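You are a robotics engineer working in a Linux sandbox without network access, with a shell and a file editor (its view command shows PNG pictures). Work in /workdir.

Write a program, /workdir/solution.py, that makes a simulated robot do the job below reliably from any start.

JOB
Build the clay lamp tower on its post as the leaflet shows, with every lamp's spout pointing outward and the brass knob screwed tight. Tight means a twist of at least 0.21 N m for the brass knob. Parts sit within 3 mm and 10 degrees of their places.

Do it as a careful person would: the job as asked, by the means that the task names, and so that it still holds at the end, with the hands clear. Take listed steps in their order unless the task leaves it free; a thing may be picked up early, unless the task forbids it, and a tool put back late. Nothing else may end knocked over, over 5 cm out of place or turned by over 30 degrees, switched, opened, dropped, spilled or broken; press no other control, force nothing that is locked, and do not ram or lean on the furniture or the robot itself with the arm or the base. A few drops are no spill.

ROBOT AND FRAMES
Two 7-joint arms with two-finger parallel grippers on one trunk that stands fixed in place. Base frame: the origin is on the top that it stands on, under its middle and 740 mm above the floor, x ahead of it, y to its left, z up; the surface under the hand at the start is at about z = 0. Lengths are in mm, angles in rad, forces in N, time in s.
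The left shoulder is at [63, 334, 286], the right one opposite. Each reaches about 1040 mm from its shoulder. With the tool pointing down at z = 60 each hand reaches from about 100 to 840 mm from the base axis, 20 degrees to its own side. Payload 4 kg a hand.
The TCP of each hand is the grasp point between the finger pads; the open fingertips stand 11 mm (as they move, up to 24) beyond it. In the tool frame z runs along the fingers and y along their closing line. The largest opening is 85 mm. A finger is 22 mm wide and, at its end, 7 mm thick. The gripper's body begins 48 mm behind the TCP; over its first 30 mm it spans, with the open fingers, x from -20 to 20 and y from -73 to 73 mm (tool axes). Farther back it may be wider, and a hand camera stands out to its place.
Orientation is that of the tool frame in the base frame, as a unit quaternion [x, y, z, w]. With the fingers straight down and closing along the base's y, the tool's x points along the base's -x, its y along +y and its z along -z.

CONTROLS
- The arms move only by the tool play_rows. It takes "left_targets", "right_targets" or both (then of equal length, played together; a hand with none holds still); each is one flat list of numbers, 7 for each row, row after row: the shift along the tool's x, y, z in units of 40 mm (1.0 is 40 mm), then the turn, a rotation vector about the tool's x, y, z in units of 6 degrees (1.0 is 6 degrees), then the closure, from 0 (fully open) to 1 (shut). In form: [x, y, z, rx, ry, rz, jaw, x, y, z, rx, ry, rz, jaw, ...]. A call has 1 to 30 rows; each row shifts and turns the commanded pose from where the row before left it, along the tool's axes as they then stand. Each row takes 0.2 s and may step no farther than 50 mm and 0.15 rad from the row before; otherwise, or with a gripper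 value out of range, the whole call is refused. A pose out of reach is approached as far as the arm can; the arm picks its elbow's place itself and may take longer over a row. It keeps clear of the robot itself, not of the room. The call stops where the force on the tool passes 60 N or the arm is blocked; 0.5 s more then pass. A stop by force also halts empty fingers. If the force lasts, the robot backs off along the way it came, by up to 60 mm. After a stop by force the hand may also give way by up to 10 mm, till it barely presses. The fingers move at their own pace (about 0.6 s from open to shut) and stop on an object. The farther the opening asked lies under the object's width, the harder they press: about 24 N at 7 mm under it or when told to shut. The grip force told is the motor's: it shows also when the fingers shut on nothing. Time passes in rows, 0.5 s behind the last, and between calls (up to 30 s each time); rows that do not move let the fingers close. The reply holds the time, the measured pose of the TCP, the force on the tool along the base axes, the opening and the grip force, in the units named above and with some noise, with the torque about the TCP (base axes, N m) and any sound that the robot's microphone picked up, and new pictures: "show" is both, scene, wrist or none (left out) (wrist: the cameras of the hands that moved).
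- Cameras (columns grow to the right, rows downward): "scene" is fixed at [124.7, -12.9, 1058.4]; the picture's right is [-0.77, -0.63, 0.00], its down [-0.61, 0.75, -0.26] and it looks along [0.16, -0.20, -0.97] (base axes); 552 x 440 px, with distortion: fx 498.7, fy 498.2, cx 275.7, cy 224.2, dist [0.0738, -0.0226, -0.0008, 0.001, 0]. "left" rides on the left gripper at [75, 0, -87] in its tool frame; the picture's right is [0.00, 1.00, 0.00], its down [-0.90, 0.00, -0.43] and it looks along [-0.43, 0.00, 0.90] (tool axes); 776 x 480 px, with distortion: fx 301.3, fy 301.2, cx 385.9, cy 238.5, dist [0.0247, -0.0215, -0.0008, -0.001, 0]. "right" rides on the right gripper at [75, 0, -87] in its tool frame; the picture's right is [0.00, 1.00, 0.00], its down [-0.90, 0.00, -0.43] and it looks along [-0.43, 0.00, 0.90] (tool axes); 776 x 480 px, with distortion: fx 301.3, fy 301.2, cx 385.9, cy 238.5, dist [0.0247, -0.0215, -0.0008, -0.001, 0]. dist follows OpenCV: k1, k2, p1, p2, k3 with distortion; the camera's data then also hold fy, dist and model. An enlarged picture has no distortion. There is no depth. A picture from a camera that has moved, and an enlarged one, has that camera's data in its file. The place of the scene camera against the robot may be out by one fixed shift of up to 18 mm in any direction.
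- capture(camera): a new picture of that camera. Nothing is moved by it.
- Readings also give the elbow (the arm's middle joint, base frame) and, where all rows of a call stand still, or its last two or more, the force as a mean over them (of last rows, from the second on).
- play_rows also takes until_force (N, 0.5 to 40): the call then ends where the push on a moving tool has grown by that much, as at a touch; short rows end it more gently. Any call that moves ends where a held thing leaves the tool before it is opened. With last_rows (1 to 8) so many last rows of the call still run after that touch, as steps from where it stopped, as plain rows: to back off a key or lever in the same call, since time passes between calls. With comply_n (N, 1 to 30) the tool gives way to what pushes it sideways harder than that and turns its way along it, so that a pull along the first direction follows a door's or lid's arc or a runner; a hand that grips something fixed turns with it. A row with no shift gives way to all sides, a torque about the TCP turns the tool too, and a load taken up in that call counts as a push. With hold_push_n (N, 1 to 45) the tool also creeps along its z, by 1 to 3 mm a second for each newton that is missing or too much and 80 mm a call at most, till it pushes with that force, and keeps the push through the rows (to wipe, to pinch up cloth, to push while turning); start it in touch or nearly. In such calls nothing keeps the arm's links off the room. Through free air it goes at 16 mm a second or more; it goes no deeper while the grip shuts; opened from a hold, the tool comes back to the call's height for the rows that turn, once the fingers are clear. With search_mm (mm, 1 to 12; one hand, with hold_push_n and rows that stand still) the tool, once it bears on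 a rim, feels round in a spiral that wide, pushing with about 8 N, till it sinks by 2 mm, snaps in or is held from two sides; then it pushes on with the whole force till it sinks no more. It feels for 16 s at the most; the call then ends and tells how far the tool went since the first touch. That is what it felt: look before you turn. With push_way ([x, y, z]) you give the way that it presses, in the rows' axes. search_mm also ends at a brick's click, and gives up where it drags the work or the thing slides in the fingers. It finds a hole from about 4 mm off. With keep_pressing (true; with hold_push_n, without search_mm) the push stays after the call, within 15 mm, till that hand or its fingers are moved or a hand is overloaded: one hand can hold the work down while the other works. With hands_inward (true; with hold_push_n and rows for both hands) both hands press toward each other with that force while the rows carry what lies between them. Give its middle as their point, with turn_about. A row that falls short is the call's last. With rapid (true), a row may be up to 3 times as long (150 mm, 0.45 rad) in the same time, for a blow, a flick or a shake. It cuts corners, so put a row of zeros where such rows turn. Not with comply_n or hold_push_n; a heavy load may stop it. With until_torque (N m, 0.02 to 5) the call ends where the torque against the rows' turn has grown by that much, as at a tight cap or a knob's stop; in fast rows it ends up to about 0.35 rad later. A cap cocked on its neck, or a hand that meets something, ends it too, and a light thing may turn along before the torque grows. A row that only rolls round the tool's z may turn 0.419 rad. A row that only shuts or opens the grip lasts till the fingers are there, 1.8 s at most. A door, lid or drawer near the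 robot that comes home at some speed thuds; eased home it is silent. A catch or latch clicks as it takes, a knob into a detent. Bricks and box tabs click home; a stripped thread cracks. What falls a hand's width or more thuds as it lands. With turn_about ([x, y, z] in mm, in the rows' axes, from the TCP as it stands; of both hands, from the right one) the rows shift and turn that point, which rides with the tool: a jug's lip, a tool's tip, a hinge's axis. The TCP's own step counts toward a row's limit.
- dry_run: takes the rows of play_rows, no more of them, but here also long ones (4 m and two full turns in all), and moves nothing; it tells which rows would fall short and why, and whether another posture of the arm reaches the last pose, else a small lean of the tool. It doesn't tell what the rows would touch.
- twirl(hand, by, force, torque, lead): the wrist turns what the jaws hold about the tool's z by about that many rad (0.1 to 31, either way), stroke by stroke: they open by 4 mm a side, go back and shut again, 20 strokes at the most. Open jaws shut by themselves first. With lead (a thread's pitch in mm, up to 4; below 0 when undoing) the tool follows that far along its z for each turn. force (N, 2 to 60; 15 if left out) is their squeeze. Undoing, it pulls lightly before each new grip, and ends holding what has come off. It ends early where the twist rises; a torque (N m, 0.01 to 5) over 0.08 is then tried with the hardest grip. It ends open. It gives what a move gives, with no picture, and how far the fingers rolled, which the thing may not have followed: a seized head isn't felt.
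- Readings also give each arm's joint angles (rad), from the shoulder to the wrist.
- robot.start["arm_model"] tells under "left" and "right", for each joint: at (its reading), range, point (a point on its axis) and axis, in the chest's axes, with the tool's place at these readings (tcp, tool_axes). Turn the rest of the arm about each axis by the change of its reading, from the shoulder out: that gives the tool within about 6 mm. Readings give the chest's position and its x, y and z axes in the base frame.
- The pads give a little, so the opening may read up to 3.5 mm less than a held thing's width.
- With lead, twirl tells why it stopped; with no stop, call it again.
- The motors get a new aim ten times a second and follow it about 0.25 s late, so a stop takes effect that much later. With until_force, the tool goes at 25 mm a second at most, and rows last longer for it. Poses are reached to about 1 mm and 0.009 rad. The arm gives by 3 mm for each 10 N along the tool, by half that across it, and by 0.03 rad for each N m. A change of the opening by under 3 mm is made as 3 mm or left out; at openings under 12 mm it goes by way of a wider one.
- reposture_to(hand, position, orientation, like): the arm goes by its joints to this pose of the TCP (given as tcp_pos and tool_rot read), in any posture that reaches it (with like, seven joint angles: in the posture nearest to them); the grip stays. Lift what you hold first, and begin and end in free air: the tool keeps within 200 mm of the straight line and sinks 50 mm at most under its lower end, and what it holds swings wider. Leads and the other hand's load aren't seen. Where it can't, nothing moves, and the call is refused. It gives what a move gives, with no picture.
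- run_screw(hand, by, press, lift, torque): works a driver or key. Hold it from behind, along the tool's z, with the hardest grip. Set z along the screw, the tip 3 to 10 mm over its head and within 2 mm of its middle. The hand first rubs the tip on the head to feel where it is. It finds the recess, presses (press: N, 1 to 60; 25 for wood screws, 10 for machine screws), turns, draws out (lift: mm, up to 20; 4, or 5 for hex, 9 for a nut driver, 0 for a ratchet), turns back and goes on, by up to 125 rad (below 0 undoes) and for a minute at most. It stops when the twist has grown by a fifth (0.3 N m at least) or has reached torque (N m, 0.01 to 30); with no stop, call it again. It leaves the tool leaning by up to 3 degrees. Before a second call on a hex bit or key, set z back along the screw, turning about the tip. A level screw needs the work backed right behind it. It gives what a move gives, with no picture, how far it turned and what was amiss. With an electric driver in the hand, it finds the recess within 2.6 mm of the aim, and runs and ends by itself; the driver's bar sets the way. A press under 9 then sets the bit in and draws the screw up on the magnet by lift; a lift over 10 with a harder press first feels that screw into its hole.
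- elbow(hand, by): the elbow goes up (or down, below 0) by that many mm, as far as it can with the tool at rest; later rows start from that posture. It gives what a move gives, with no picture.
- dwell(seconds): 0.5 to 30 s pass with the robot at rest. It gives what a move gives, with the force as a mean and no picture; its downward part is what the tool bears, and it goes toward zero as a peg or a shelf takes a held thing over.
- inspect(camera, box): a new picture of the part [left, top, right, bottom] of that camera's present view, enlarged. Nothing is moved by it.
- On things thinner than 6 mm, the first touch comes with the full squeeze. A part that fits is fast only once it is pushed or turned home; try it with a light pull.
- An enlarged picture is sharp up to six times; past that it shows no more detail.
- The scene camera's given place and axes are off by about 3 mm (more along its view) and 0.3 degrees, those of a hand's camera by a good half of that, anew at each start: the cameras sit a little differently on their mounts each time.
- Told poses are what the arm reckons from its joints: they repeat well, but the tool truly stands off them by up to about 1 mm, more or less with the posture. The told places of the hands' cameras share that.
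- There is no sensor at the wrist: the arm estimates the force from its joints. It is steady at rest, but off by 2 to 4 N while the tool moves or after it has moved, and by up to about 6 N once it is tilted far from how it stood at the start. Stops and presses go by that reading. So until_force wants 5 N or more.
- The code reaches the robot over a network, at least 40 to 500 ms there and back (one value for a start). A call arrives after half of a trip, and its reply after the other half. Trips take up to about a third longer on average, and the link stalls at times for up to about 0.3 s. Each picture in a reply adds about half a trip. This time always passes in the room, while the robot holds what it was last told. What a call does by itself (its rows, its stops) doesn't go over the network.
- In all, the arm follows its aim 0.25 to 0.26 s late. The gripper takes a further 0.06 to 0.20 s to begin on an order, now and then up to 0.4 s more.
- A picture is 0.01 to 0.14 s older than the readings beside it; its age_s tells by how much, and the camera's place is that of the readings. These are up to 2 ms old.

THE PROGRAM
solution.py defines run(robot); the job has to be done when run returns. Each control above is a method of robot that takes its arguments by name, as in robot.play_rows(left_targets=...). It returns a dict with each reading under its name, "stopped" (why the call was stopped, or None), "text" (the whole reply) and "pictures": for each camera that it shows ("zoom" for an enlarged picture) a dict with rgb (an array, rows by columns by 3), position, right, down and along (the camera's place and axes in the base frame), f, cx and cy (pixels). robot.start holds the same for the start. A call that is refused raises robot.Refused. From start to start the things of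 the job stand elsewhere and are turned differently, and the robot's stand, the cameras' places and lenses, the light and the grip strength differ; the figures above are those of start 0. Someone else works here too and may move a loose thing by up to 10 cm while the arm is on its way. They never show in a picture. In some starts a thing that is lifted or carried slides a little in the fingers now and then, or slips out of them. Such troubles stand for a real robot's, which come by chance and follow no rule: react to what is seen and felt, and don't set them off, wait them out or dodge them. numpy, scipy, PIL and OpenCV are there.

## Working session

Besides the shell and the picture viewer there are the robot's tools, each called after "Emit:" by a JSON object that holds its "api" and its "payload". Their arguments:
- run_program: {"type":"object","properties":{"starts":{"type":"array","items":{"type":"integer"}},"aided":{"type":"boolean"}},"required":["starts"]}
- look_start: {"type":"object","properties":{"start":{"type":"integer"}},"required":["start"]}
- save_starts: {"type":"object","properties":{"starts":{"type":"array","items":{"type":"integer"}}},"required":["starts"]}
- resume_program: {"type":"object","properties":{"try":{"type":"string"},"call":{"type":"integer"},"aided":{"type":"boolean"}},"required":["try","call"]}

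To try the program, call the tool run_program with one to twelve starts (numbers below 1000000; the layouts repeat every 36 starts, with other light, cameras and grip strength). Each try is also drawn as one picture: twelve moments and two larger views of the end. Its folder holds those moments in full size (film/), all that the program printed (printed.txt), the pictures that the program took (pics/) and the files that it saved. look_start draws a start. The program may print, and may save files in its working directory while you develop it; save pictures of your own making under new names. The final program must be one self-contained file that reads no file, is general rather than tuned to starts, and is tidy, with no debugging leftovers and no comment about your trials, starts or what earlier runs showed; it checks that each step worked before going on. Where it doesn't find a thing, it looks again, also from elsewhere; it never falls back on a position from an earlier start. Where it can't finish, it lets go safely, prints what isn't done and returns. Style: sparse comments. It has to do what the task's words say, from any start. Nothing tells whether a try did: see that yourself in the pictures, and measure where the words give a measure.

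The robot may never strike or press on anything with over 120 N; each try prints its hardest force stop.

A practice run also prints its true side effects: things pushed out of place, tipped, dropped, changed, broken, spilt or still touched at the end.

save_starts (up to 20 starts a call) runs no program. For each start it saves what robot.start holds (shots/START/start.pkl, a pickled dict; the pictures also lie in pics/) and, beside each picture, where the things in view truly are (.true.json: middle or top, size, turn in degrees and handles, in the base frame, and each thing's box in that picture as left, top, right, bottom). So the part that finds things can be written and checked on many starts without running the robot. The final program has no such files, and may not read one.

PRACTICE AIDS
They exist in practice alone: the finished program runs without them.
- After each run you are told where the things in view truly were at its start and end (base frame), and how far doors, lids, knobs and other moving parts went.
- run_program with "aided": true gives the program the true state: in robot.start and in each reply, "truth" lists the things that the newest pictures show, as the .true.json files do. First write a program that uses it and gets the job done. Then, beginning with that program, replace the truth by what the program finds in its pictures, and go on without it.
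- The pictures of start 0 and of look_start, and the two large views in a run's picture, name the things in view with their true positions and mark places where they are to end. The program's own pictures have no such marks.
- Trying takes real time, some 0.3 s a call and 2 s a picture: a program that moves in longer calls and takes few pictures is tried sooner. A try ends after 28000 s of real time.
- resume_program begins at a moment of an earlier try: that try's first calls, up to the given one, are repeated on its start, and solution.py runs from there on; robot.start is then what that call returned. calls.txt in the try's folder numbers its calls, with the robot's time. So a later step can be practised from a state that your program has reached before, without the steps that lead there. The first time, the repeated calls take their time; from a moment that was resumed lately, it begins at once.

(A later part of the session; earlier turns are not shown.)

```bash
cd /workdir; cat src/20_arm.py src/35_table.py
```

```text
# ---------------------------------------------------------------- arms

WRIST, ELBOW, FULL_OPENING = 310.0, 65.0, 85.0


class Arm:
    """One arm: its kinematics, its commanded pose and its latest readings."""

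    def __init__(self, robot, hand):
        self.robot, self.hand, self.side = robot, hand, 1 if hand == "left" else -1
        model, chest = robot.start["arm_model"][hand], np.array(robot.start["chest position"])
        self.rest, self.limits = np.array(model["at"]), np.array(model["range"])
        self.points, self.axes = np.array(model["point"]) + chest, unit(np.array(model["axis"]))
        self.tool = pose(model["tcp"] + chest, Rotation.from_matrix(np.array(model["tool_axes"]).T).as_matrix())
        self.skew = np.cross(self.axes[:, None, :], -np.eye(3))
        self.base = self.points[0, :2]
        self.read(robot.start)
        self.aim, self.jaw, self.wall = self.at, FULL_OPENING, -np.inf
        self.mount = np.linalg.inv(self.at) @ frame_of(robot.start["pictures"][hand])
        self.camera = self.held = self.grip = self.imprint = self.origin = None

    def read(self, reply):
        value = lambda name: np.array(reply[f"{self.hand}_{name}"], float)
        self.at = pose(value("tcp_pos"), Rotation.from_quat(value("tool_rot")).as_matrix())
        self.joints, self.force, self.torque = value("joint angles"), value("wrist_force"), value("torque")
        self.opening, self.squeeze = float(value("opening")), float(value("finger_force"))
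        if getattr(self, "held", None):
            self.held.pose = self.at @ self.grip
        return reply

    def forward(self, joints):
        """Tool poses, joint axes and joint points for a batch of joint angles."""
        angle = (joints - self.rest)[:, :, None, None]
        turns = np.eye(3) + np.sin(angle) * self.skew + (1 - np.cos(angle)) * (self.skew @ self.skew)
        links = pose(self.points - (turns @ self.points[:, :, None])[..., 0], turns)
        for i in range(1, 7):
            links[:, i] = links[:, i - 1] @ links[:, i]
        axes = (links[..., :3, :3] @ self.axes[:, :, None])[..., 0]
        points = (links[..., :3, :3] @ self.points[:, :, None])[..., 0] + links[..., :3, 3]
        return links[:, 6] @ self.tool, axes, points

    def follow(self, joints, paths):
        """Joint angles, joint points and misses along a batch of paths, by least joint motion."""
        joints = np.broadcast_to(joints, (len(paths), 7))
        tool, axes, points = self.forward(joints)
        angles, places, misses = [], [], []
        for goal in np.swapaxes(paths, 0, 1):
            for _ in range(2):
                jacobian = np.concatenate([np.cross(axes, tool[:, None, :3, 3] - points) / 1000, axes], 2)
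                twist = np.cross(tool[:, :3, :3], goal[:, :3, :3], axis=1).sum(2) / 2
                error = np.concatenate([(goal[:, :3, 3] - tool[:, :3, 3]) / 1000, twist], 1)
                normal = np.swapaxes(jacobian, 1, 2) @ jacobian + 1e-5 * np.eye(6)
                joints = joints + np.clip((jacobian @ np.linalg.solve(normal, error[..., None]))[..., 0], -0.4, 0.4)
                tool, axes, points = self.forward(joints)
            angles.append(joints)
            places.append(points)
            misses.append(apart(tool, goal))
        return np.stack(angles, 1), np.stack(places, 1), np.stack(misses, 1)

    def swing(self, a, b, long_way, count):
        """A way through free air: the wrist goes round the arm's base while the tool turns about the vertical."""
        share = np.linspace(0, 1, count + 1)[1:]
        ends = [f[..., :2, 3] - WRIST * f[..., :2, 2] - self.base for f in (a, b)]
        reach = [np.linalg.norm(e, axis=-1)[..., None] for e in ends]
        bearing = [np.arctan2(e[..., 1], e[..., 0])[..., None] for e in ends]
        roll = heading(b[..., :3, :3] @ np.swapaxes(a[..., :3, :3], -1, -2))
        unrolled = pose(b[..., :3, 3], spin(-roll) @ b[..., :3, :3])
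        roll = roll - 2 * np.pi * np.sign(roll) * long_way
        path = between(a, unrolled, count)
        path[..., :3, :3] = spin(roll[..., None] * share) @ path[..., :3, :3]
        radius, angle = (v[0] + share * (v[1] - v[0]) for v in (reach, bearing))
        wrist = self.base + radius[..., None] * np.stack([np.cos(angle), np.sin(angle)], -1)
        path[..., :2, 3] = wrist + WRIST * path[..., :2, 2]
        return path

    def rows(self, path):
        path = np.concatenate([self.aim[None], path])
        steps = np.linalg.inv(path[:-1]) @ path[1:]
        closure = np.full(len(steps), np.clip(1 - self.jaw / FULL_OPENING, 0, 1))
        return np.column_stack([steps[:, :3, 3] / 40, turn_of(steps[:, :3, :3]) / rad(6), closure])

    def paced(self, path, step):
        """The path cut into rows of at most `step` mm and a safe turn."""
        path = np.concatenate([self.aim[None], np.reshape(path, (-1, 4, 4))])
        turns = np.linalg.norm(turn_of(np.swapaxes(path[:-1, :3, :3], 1, 2) @ path[1:, :3, :3]), axis=1)
        length = np.r_[0, np.cumsum(np.maximum(apart(path[:-1], path[1:]) / step, turns / 0.14) + 1e-6)]
        marks = np.interp(np.linspace(0, length[-1], int(length[-1]) + 2)[1:], length, np.arange(len(path)))
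        index = np.minimum(marks.astype(int), len(path) - 2)
        a, b, share = path[index], path[index + 1], (marks - index)[:, None]
        vector = turn_of(np.swapaxes(a[:, :3, :3], 1, 2) @ b[:, :3, :3])
        return pose(a[:, :3, 3] + share * (b[:, :3, 3] - a[:, :3, 3]), a[:, :3, :3] @ turn(share * vector))

    def play(self, path, **options):
        """Plays one row for each pose of the path; tells whether all of them ran."""
        for first in range(0, len(path), 30):
            part = path[first:first + 30]
            reply = self.read(self.robot.play_rows(**{f"{self.hand}_targets": self.rows(part).ravel().tolist()}, **options))
            if reply["stopped"]:
                note("   stopped:", reply["stopped"].split("): ")[-1][:60], self.at[:3, 3], self.force, self.opening)  # dev
                self.aim = self.at
                return False
            self.aim = part[-1]
        return True

    def move(self, path, step=40.0, **options):
        """Follows the path from where the tool really is, which makes up for what it fell short before."""
        self.aim = self.at
        rows = self.paced(path, step)
        return self.play(rows if options else np.concatenate([rows, rows[-1:]]), **options)

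    def go(self, path, step=40.0):
        if not self.move(path, step) or apart(self.at, self.aim) > 6:
            raise Trouble(f"the {self.hand} arm did not get where it was sent")

    def rise(self, height):
        if self.at[2, 3] < height - 3:
            self.go(shifted(self.at, UP * (height - self.at[2, 3])), 25)

    def raise_elbow(self):
        """Brings the arm back into an upright plane, unless that would take the elbow to the wall."""
        shoulder, elbow, wrist = self.forward(self.joints[None])[2][0, [1, 3, 5]]
        axis = unit(wrist - shoulder)
        centre = shoulder + axis * ((elbow - shoulder) @ axis)
        top = centre + np.linalg.norm(elbow - centre) * unit(UP - axis * axis[2])
        if top[2] > elbow[2] + 3 and top[1] > min(self.wall + ELBOW + 10, elbow[1]):
            self.read(self.robot.elbow(hand=self.hand, by=200))
            self.aim = self.at

    def set_jaw(self, opening):
        if opening != self.jaw:
            self.jaw = opening
            self.play(self.aim[None])

    def holds(self):
        return self.held is not None and self.opening > self.held.kind.width - 5 and self.squeeze > 5

    def feel_for_hole(self):
        """Presses the held part down and lets it feel round; tells how far it went."""
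        self.aim = before = self.at
        self.play(np.array([before] * 3), hold_push_n=7, search_mm=4, push_way=(-before[2, :3]).tolist())
        self.aim = self.at
        return (self.at - before)[:3, 3]

    def can_follow(self, path):
        self.aim = self.at
        path = path[np.unique(np.linspace(0, len(path) - 1, 30).round().astype(int))]
        return "would fall short" not in self.robot.dry_run(**{f"{self.hand}_targets": self.rows(path).ravel().tolist()})["text"]

    def picture(self):
        return self.robot.capture(camera=self.hand)["pictures"][self.hand]

    def view(self, thing=None):
        """A whole picture, or an enlarged one of a thing."""
        if thing is None:
            return View(self.camera, self.picture())
        local = apply(np.linalg.inv(self.at @ self.mount), thing.pieces.reshape(-1, 3))
        pixels = local[:, :2] / np.maximum(local[:, 2:], 20) * self.camera.focal + self.camera.centre
        size, margin = self.camera.size, 14 * self.camera.focal / max(local[:, 2].mean(), 20)
        half = size / 2 * np.clip(((np.ptp(pixels, axis=0) + 2 * margin) / size).max(), 0.25, 1)
        middle = np.clip((pixels.min(0) + pixels.max(0)) / 2, half, size - half)
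        box = np.r_[middle - half, middle + half].round().astype(int).tolist()
        return View(self.camera, self.robot.inspect(camera=self.hand, box=box)["pictures"]["zoom"])


# ---------------------------------------------------------------- the table

CELL, CORNER = 2.0, np.array([-200.0, -900.0])
CELLS = np.stack(np.meshgrid(np.arange(550), np.arange(900), indexing="ij"), -1) * CELL + CORNER
CLUTTER, LEAFLET, LEAFLET_SLOPE, FENCE, WALL = 100.0, 275.0, 1.65, 232.0, 1500.0


def cells(points):
    index = np.clip((points[..., :2] - CORNER) / CELL + 0.5, 0, np.array(CELLS.shape[:2]) - 1).astype(np.int32)
    return index[..., 0], index[..., 1]


def disc(radius):
    return cv2.getStructuringElement(cv2.MORPH_ELLIPSE, (2 * round(radius / CELL) + 1,) * 2)


def stamp(heights, pieces):
    """The height map raised to the tops of convex pieces."""
    drawn = np.zeros(CELLS.shape[:2], np.float32)
    for piece in sorted(pieces, key=lambda piece: piece[:, 2].max()):
        cv2.fillConvexPoly(drawn, cv2.convexHull(np.column_stack(cells(piece)[::-1])), float(piece[:, 2].max()))
    return np.maximum(heights, drawn)


def mosaic(sights, height):
    """The mean of what the views show on a level plane; 0 where none does."""
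    plane = np.dstack([CELLS, np.full(CELLS.shape[:2], height)])
    layers = np.array([sample(shown, view.project(plane)[0]) for view, shown in sights])
    return np.nansum(layers, 0) / np.maximum(np.isfinite(layers).sum(0), 1, dtype=np.float32)


def patches(mask, close, least):
    """The cell centres of each connected patch that covers at least so many square mm."""
    mask = cv2.morphologyEx(cv2.morphologyEx(mask.astype(np.uint8), cv2.MORPH_OPEN, disc(6)), cv2.MORPH_CLOSE, disc(close))
    count, labels, stats, _ = cv2.connectedComponentsWithStats(mask)
    return [CELLS[labels == i].astype(np.float32) for i in range(1, count) if stats[i, 4] * CELL ** 2 > least]


def spots(kind, seen, count):
    """Where the part's footprint matches the mosaic best: point and heading."""
    bearings = np.arange(0, kind.period, rad(7.5)) if 0 < kind.period < np.pi else [0.0]
    half, scores = int(np.abs(kind.pieces[..., :2]).max() * 1.1 / CELL) + 12, []
    for bearing in bearings:
        inside = (stamp(0, apply(pose([*CELLS[half, half], 1], spin(bearing)), kind.pieces)) > 0)[:2 * half + 1, :2 * half + 1]
        inside = inside.astype(np.float32)
        around = cv2.dilate(inside, disc(16)) - cv2.dilate(inside, disc(6))
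        scores.append(cv2.filter2D(seen, -1, inside / inside.sum() - around / around.sum()))
    score, found = np.max(scores, 0), []
    while len(found) < count and score.max() > 0.25:
        cell = np.unravel_index(score.argmax(), score.shape)
        found.append((CELLS[cell], bearings[np.argmax([layer[cell] for layer in scores])]))
        cv2.circle(score, (int(cell[1]), int(cell[0])), int(30 / CELL), 0, -1)
    return found


class Table:
    """What stands where."""

    def __init__(self):
        self.things = []
        self.level = self.ground = np.zeros(CELLS.shape[:2], np.float32)
        self.wall, self.mishaps = -np.inf, []

    def all(self, kind):
        return [thing for thing in self.things if thing.kind is kind]

    def pieces(self, without=None):
        return [piece for thing in self.things if thing is not without for piece in thing.pieces]

    def sights(self, thing, views):
        """The thing's colour in each view, unknown where something nearer or of the same colour is."""
        others = [(other.kind.colours & thing.kind.colours, piece) for other in self.things if other not in thing.parts for piece in other.pieces]
        range_of = lambda view, point: np.linalg.norm(point - view.frame[:3, 3])
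        return [(view, view.showing(thing.kind.colours, [piece for alike, piece in others if alike or
                                                         range_of(view, piece.mean(0)) < range_of(view, thing.middle)]))
                for view in views]

    def gauge(self, thing):
        """A function that tells how far the part would float above what it can rest on, and whether anything props it."""
        lowest, highest = cv2.erode(self.level, disc(6)), cv2.dilate(stamp(self.level, self.pieces(thing)), disc(6))

        def support(frame):
            points, gap = apply(frame, thing.kind.pieces.reshape(-1, 3)), frame[2, 3] - self.level[cells(frame[:3, 3])]
            low, high = points[:, 2] - lowest[cells(points)], points[:, 2] - highest[cells(points)]
            if tilt(frame) > 0.01 or abs(gap) > 5:
                gap = min(low.min(), 0) + max(high.min(), 0)
            return gap, (low - high)[high < 2].any()

        return support

    def find(self, views):
        """Looks for all the parts that are not accounted for, on the table and then higher up on the tower."""
        for group in ([FOOT], TIERS, [SHORT_BEAD, TALL_BEAD], [RED_LAMP], [YELLOW_LAMP, KNOB]):
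            ledges = [thing.pose[2, 3] + 30 for thing in self.things if thing.placed and thing.kind in (FOOT, *TIERS)]
            for height in [20] + ledges + [POST_TOP + 12] * bool(ledges):
                missing = {kind: max(STEPS.count(kind), 1) - len(self.all(kind)) for kind in group}
                for thing in self.candidates(missing, views, height) if any(missing.values()) else ():
                    if missing[thing.kind] and all(np.linalg.norm(other.middle - thing.middle) > 28 for other in self.things):
                        missing[thing.kind] -= 1
                        self.things += [thing] + [Thing(POST, thing.pose)] * (thing.kind is FOOT)
                        self.things[-1].placed = thing.placed = thing.kind is FOOT

    def candidates(self, missing, views, height):
        """What looks like a missing part with its middle at about that height, the likeliest first."""
        colours = next(iter(missing)).colours
        known = [piece for thing in self.things if thing.kind.colours == colours for piece in thing.pieces]
        sights = [(view, view.showing(colours, known)) for view in views]
        seen, found = mosaic(sights, height), []
        if height > 20:
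            seen[np.linalg.norm(CELLS - self.all(FOOT)[0].pose[:2, 3], axis=-1) > 150] = 0
        for kind in (kind for kind in missing if missing[kind]):
            for point, bearing in spots(kind, seen, sum(missing.values()) + 2):
                near = sorted(sights, key=lambda sight: -self.how_well(sight, np.r_[point, height]))[:4]
                frame, misfit, count = locate(kind, np.r_[point, height - 12 + kind.height / 2], bearing, near)
                thing = Thing(kind, frame)
                note("   cand", kind.name, thing.middle, round(np.degrees(tilt(frame))), round(misfit, 2), count) if height > 20 else 0  # dev
                if misfit < 1.7 and count >= 24 and -35 < thing.pieces[..., 2].min() - height < 15:
                    found.append((misfit, thing))
        return [thing for _, thing in sorted(found, key=lambda entry: entry[0])]

    def move_tower(self, part, frame):
        """Shifts and turns all that is built so that one part of it comes to stand at `frame`."""
        motion = pose([*frame[:2, 3], part.pose[2, 3]], frame[:3, :3]) @ np.linalg.inv(part.pose)
        for thing in self.things:
            if thing.placed:
                thing.pose = motion @ thing.pose

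    def find_tower(self, views):
        """Finds what is built so far, in case it has been moved."""
        tower = joined([thing for thing in self.things if thing.placed and thing.kind is not POST])
        sights = [(view, view.showing(tower.kind.colours)) for view in views]
        near = sorted(sights, key=lambda sight: -self.how_well(sight, tower.middle))[:3]
        frame, misfit, _ = best_of(*fit(tower.kind, tower.pose, near, ON_LEVEL))
        note("   whole tower", frame[:3, 3] - tower.pose[:3, 3], misfit)  # dev
        for point, _ in spots(FOOT, mosaic(sights, 20), 2) if misfit > 1.3 else ():
            starts = pose([*point, 0], spin(np.arange(20) * np.pi / 10))
            found = best_of(*fit(tower.kind, starts, near, ON_LEVEL, (24, 18, 12, 8, 6, 4, 3)))
            note("   whole tower at", point, found[0][:3, 3] - tower.pose[:3, 3], found[1])  # dev
            if found[1] < misfit - 0.2:
                frame, misfit, _ = found
        self.move_tower(tower, frame)

    def is_gone(self, thing, views):
        """Whether a part that was in its place has clearly been knocked out of it."""
        near = sorted(self.sights(thing, views), key=lambda sight: -self.how_well(sight, thing.middle))[:3]
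        frame, misfit, seen = best_of(*fit(thing.kind, thing.pose, near, NEARLY_LEVEL))
        note("   still there?", thing.kind.name, "m%.2f n%d d%s r%s" % (misfit, seen, *change(thing.pose, frame, np.eye(3))))  # dev
        return seen > 15 and (misfit > 1.8 or apart(frame, thing.pose) > 7 or abs(wrap(heading(frame) - heading(thing.pose))) > rad(18))

    @staticmethod
    def how_well(sight, point):
        view, shown = sight
        around = point + 20 * np.column_stack([ring_of(8), np.zeros(8)])
        return np.isfinite(sample(shown, view.project(around)[0])).mean() - np.linalg.norm(point - view.frame[:3, 3]) / 1000

    def chart(self, views):
        """Maps the boards, the leaflet and whatever else is not bare table, and fences off the walls ahead and to the right."""
        covers = [view.cover(self.pieces()) for view in views]
        plane = lambda image, height: mosaic([(view, np.where(view.hidden, np.float32(np.nan), image(view, cover)))
                                              for view, cover in zip(views, covers)], height)
        boards = [cv2.minAreaRect(patch) for patch in patches(plane(lambda v, c: v.colours["wood"], BOARD) > 0.5, 12, 20000)]
        self.level = stamp(0, [np.column_stack([cv2.boxPoints(box), np.full(4, BOARD)]) for box in boards if max(box[1]) < 330])
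        bare = plane(lambda v, c: np.maximum(np.maximum(v.colours["table"], v.colours["wood"]), c), 4) > 0.25
        self.ground = np.maximum(self.level, CLUTTER * cv2.morphologyEx((~bare).astype(np.float32), cv2.MORPH_OPEN, disc(10)))
        leaflet = np.zeros(CELLS.shape[:2], bool)
        tint, near = mosaic([(view, view.tint) for view in views], 0), cv2.dilate(self.level, disc(110)) > 0
        paper = tint < np.median(tint[near & (self.level == 0)]) - 0.04
        for patch in patches(paper & (CELLS[..., 0] > np.median(CELLS[near, 0])), 16, 15000):
            leaflet[cells(patch)] = near[cells(patch)].any()
        behind = np.maximum.accumulate(leaflet, 0)
        self.ground = np.maximum(self.ground, np.minimum(behind * (10 + behind.cumsum(0) * CELL * LEAFLET_SLOPE), LEAFLET)).astype(np.float32)
        if self.level.any():
            low, high = CELLS[self.level > 0].min(0), CELLS[self.level > 0].max(0)
            self.wall = low[1] - FENCE
            self.ground[(CELLS[..., 1] < self.wall) | (CELLS[..., 0] > high[0] + FENCE)] = WALL
```

```bash
cd /workdir; cat src/40_plan.py
```

```text
# ---------------------------------------------------------------- planning

HOVER, PLAY, SPOUT = 262.0, 14.0, 8.0
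AZIMUTHS = np.arange(24) * np.pi / 12
LEANS = rad([-65, -50, -35, -18, 0, 18, 35, 48, 56, 63, 71, 80, 90, 105, 125, 145])


def fingertip(opening):
    """How far the fingertips stand beyond the TCP."""
    return np.sqrt(57.15 ** 2 - (opening / 2 - 5) ** 2) - 32.9


def boxes(step, *spans):
    """Points on the faces of boxes (x, y, z ranges), mirrored in y."""
    points = []
    for span in spans:
        grid = np.stack(np.meshgrid(*[np.linspace(a, b, int(np.ceil((b - a) / step)) + 1) for a, b in span]), -1).reshape(-1, 3)
        points.append(grid[((grid == grid.min(0)) | (grid == grid.max(0))).any(1)])
    points = np.concatenate(points)
    return np.concatenate([points, points[points[:, 1] > 0] * [1, -1, 1]]).astype(np.float32)


def hand_shape(width):
    """Points on the fingers and on the rest of the hand, as it opens round a part of that width."""
    half, tip = width / 2, fingertip(width)
    out = half + PLAY / 2
    fingers = boxes(5, ((-7.5, 7.5), (half, out + 7), (tip - 1, tip)), ((-11, 11), (half, out + 7), (tip - 38, tip - 3)),
                    ((-8, 8), (out + 7, out + 14), (tip - 42, tip - 7)))
    body = boxes(13, ((-18, 18), (half, out + 33), (-55, tip - 43)), ((-20, 20), (0, 62 + out / 3.3), (-98, -48)),
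                 ((-55, -32), (0, 22), (-122, -85)), ((-37, 97), (0, 21), (-117, -100)), ((63, 97), (0, 21), (-100, -84)),
                 ((35, 80), (0, 47), (-175, -133)))
    tube = [np.column_stack([(38 if z > -160 else 47) * ring_of(20), np.full(20, z)]) for z in np.arange(-100, -340, -15)]
    return fingers, np.concatenate([body] + tube).astype(np.float32)


def grips_of(kind, lengthwise=False):
    """Tool poses in the part's frame (by azimuth, lean and place on the pads) and what speaks against each.

    A lamp is taken across its spout, or lengthwise where nothing else will do."""
    low, high = kind.band
    azimuth, lean, height, depth = (grid.reshape(len(AZIMUTHS), len(LEANS), -1) for grid in np.meshgrid(
        AZIMUTHS, LEANS, np.linspace(max(low, high - 14), high + 2, 6), [8.0, 12.0, 18.0], indexing="ij"))
    axes, tip = tool_axes(azimuth, lean), fingertip(kind.width + SPOUT * lengthwise)
    tools = pose(height[..., None] * UP - axes[..., 2] * (tip - depth)[..., None], axes)
    band = apply(np.linalg.inv(tools), np.outer(np.arange(low, high + 0.1, 0.5), UP))
    touch = ((np.abs(band[..., 0]) < 9.5) & (np.abs(band[..., 2] - tip + 18) < 16)).sum(-1) / 2
    cost = np.where(touch < 5, np.inf, 0.25 * np.maximum(12 - touch, 0)) + 0.06 * np.maximum(13 - depth, 0)
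    if kind.period > np.pi:
        askew = np.abs(wrap(azimuth, np.pi))
        cost += np.where((askew > rad(50)) == lengthwise, askew ** 2, np.inf)
    elif kind.period:
        cost[apply(tools, np.concatenate(hand_shape(kind.width))[::3])[..., 2].min(-1) < RING_TOP + 2.5] = np.inf
    return shifted(tools, [SPOUT / 2 * lengthwise, 0, 0]), cost


class Room:
    """The space that one arm may use: over all that stands on the table, and under the other arm. `slack` widens it."""

    def __init__(self, table, arm, other, without, slack):
        self.slack, self.mishaps = slack, table.mishaps
        columns = [solid((0, 50), (WALL, 50))] + [solid((0, 50, *a.base), (335, 50, *a.base)) for a in (arm, other)]
        chain = [*other.forward(other.joints[None])[2][0, [1, 3, 5]], other.at[:3, 3]]
        links = [solid((WALL - z + radius, radius, x, y)) for a, b, radius in zip(chain, chain[1:], (65, 60, 110))
                 for x, y, z in np.linspace(a, b, 12)]
        limits = np.dstack([stamp(table.ground, table.pieces(without) + columns), stamp(0, links)])
        self.maps = {distance: cv2.dilate(limits, disc(distance)) for distance in (0, 2, 6, 8, 16)}
        self.maps[45] = cv2.dilate(cv2.dilate(self.maps[16], disc(15)), disc(14))

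    def clearance(self, points, *distances):
        index, height = cells(points), points[..., 2]
        limits = [self.maps[distance][index] for distance in distances]
        return [np.minimum(height - limit[..., 0], WALL - limit[..., 1] - height).min(-1) for limit in limits]

    def crowding(self, tools, shape):
        """For each tool pose: 0 with room to spare, more where it is tight or went wrong before, infinite at a touch."""
        cost = np.zeros(len(tools))
        for first in range(0, len(tools), 500):
            part = tools[first:first + 500].astype(np.float32)
            fingers, wider = self.clearance(apply(part, shape[0]), 2 - self.slack, 6)
            body, widest = self.clearance(apply(part, shape[1]), 8 - self.slack, 16)
            touch = (fingers < 1.8 - self.slack) | (body < 4 - self.slack)
            cost[first:first + 500] = np.where(touch, np.inf, ramp(wider, 4.5, 1.5) + ramp(widest, 14, 2))
        for mishap in self.mishaps:
            cost += 3 * (apart(tools, mishap) < 25) * (np.abs(tools[:, :3, 1] @ mishap[:3, 1]) * (tools[:, :3, 2] @ mishap[:3, 2]) > 0.92)
        return cost

    def clear(self, path, joint_points, shape):
        forearm = joint_points[:, [3]] + np.linspace(0, 1, 8)[:, None] * (joint_points[:, [5]] - joint_points[:, [3]])
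        dense = np.concatenate([between(path[:-1], path[1:], 3).reshape(-1, 4, 4), path[:1]])
        return self.clearance(forearm, 45)[0].min() > 50 and np.isfinite(self.crowding(dense, shape)).all()


def hovering(tools):
    return shifted(tools, np.maximum(HOVER - tools[..., 2, 3], 0)[..., None] * UP)


def awkward(arm, tools):
    """A quick guess at how badly the poses suit the arm."""
    wrist = tools[..., :3, 3] - WRIST * tools[..., :3, 2] - arm.points[1]
    facing = (unit(tools[..., :2, 0] + tools[..., :2, 2]) * unit(wrist[..., :2])).sum(-1)
    far = np.maximum(np.linalg.norm(wrist, axis=-1), np.linalg.norm(wrist + (hovering(tools) - tools)[..., :3, 3], axis=-1))
    near = np.linalg.norm(wrist, axis=-1)
    return np.where((near < 250) | (far > 728), np.inf, 0.35 * (1 - facing) + ramp(near, 330, 250) + ramp(far, 640, 730))


def strain(arm, joints, paths):
    """Plays the paths through: their cost, the joint angles and the joints' places."""
    angles, places, misses = arm.follow(joints, paths)
    margin = np.minimum(angles - arm.limits[:, 0], arm.limits[:, 1] - angles)
    cost = 3 * np.maximum(0.3 - margin.min(1), 0).sum(-1) + 0.06 * np.abs(np.diff(angles, axis=1)).sum((1, 2))
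    elbow = places[:, :, 3, 1] - arm.wall - ELBOW
    cost += ramp(np.abs(angles[..., 5]).min(1), 0.3, 0.05) + 1.5 * ramp(elbow.min(1), 60, 0)
    fails = (margin[:, 1:].min((1, 2)) < 0.03) | (misses.max(1) > 3) | (elbow.min(1) < np.minimum(elbow[:, 0], 0))
    return np.where(fails, np.inf, cost), angles, places


class Routes:
    """For each goal the better of the two ways round: up, across, and straight down onto it."""

    ACROSS, DOWN = 18, 4

    def __init__(self, arm, joints, starts, goals):
        starts, over = np.broadcast_to(hovering(starts), goals.shape), hovering(goals)
        paths = np.concatenate([np.concatenate([starts[:, None], arm.swing(starts, over, long_way, self.ACROSS - 1),
                                                between(over, goals, self.DOWN)], 1) for long_way in (0, 1)])
        cost, angles, places = strain(arm, np.tile(np.broadcast_to(joints, (len(goals), 7)), (2, 1)), paths)
        best = cost.reshape(2, -1).argmin(0) * len(goals) + np.arange(len(goals))
        self.cost, self.paths, self.places, self.joints = cost[best], paths[best], places[best], angles[best, self.ACROSS - 1]

    def clear(self, index, room, shape):
        return room.clear(self.paths[index], self.places[index], shape)


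def slant(tools):
    """The cost of a leaning hand, above all with the camera underneath or fingers that do not close level."""
    cost = 0.8 * (1 + tools[..., 2, 2]) + 3 * tools[..., 2, 1] ** 2 + 2.5 * np.minimum(tools[..., 2, 0], 0) ** 2
    return np.where(tools[..., 2, 2] > 0.05, np.inf, cost)


Plan = namedtuple("Plan", "cost arm grip width path direct")


def plan_reach(arm, room, goals, width, cost=0.0):
    """The best of the tool poses: its index, the way to over it and the cost."""
    shape = hand_shape(width)
    cost = cost + slant(goals) + np.minimum(awkward(arm, goals), 5) + room.crowding(goals, shape)
    index = np.argsort(cost)[:min(120, np.isfinite(cost).sum())]
    if len(index):
        routes = Routes(arm, arm.joints, arm.at, goals[index])
        cost = cost[index] + routes.cost
        for i in np.argsort(cost)[:min(40, np.isfinite(cost).sum())]:
            if routes.clear(i, room, shape) and arm.can_follow(routes.paths[i]):
                return index[i], routes.paths[i, :Routes.ACROSS], cost[i]
    note("   no reach", arm.hand, len(goals), len(index), np.isfinite(cost).sum(), arm.joints)  # dev


def plan_fetch(arms, rooms, thing, targets, active):
    """The best arm, grip and way over the part, such that it can then be brought to one of the targets."""
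    shape, (grips, cost) = hand_shape(thing.kind.width), grips_of(thing.kind)
    picks = thing.pose @ grips
    places = targets[:, None, None, None] @ grips
    options = []
    for arm, room in zip(arms, rooms):
        at_pick = cost + slant(picks) + awkward(arm, picks)
        at_pick[np.isfinite(at_pick)] += room.crowding(picks[np.isfinite(at_pick)], shape)
        total = at_pick + slant(places) + awkward(arm, places)
        total[np.isfinite(total)] += room.crowding(places[np.isfinite(total)], shape)
        best = np.argsort(total.min(-1), axis=None)[:160]
        index = np.unravel_index(best[np.isfinite(total.min(-1).flat[best])], total.shape[:-1])
        index += (total.argmin(-1)[index],)
        if len(index[0]):
            there = Routes(arm, arm.joints, arm.at, picks[index[1:]])
            onward = Routes(arm, there.joints, picks[index[1:]], places[index])
            total = total[index] + there.cost + onward.cost + 0.3 * (arm is not active)
            options += [(total[i], arm, room, there, onward, i, grips[index[1:]][i]) for i in np.flatnonzero(np.isfinite(total))]
    for total, arm, room, there, onward, i, grip in sorted(options, key=lambda option: option[0])[:60]:
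        if there.clear(i, room, shape) and onward.clear(i, room, shape) and arm.can_follow(there.paths[i]):
            return Plan(total, arm, grip, thing.kind.width, there.paths[i, :Routes.ACROSS], True)


def ways_down(kind, grips, width):
    """For each grip the tool poses that set the part down on the origin, and their cost: upright is best."""
    upright = [grips] if kind.flip is None else [grips, kind.flip @ grips]
    leaning = [np.broadcast_to(frame, grips.shape) for frame in pose(axes=tool_axes(0.0, LEANS[LEANS < rad(85)]))]
    tools = np.stack(upright + leaning, 1)
    parts = tools @ np.linalg.inv(grips)[:, None]
    under = apply(parts, kind.middle)[..., 0, :]
    under[..., 2] = apply(parts, kind.pieces[:, ::2].reshape(-1, 3))[..., 2].min(-1)
    tools, lean = shifted(tools, -under), tilt(parts) if kind.flip is None else np.abs(wrap(tilt(parts), np.pi))
    scrapes = apply(tools, np.concatenate(hand_shape(width))[::3])[..., 2].min(-1) < 1
    return tools, np.where(scrapes | (lean > kind.rests[-1] + 0.3), np.inf, 2 * (lean > 0.02) + 2 * lean)


def plan_shift(arms, rooms, thing, active):
    """The best arm, grip and way over the part, only to set it down again where it is easier to take."""
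    kind, plans = thing.kind, []
    for lengthwise in range(1 + (kind in LAMPS)):
        for arm, room in zip(arms, rooms):
            width, (grips, cost) = kind.width + SPOUT * lengthwise - 2 * room.slack, grips_of(kind, lengthwise)
            picks = thing.pose @ grips
            usable, crowding = np.isfinite(cost + slant(picks) + awkward(arm, picks)), np.zeros(cost.shape)
            crowding[usable] = room.crowding(picks[usable], hand_shape(width))
            usable &= np.isfinite(crowding)
            if usable.any():
                tools, rest = ways_down(kind, grips[usable], width)
                cost[usable] += (rest + slant(tools)).min(1) + 0.3 * (arm is not active)
                cost[~usable] = np.inf
                index = *np.indices(cost.shape[:2]).reshape(2, -1), (cost + crowding).argmin(-1).ravel()
                found = plan_reach(arm, room, picks[index], width, cost[index])
                plans += [Plan(found[2], arm, grips[index][found[0]], width, found[1], False)] if found else []
    return min(plans, key=lambda plan: plan.cost, default=None)
```

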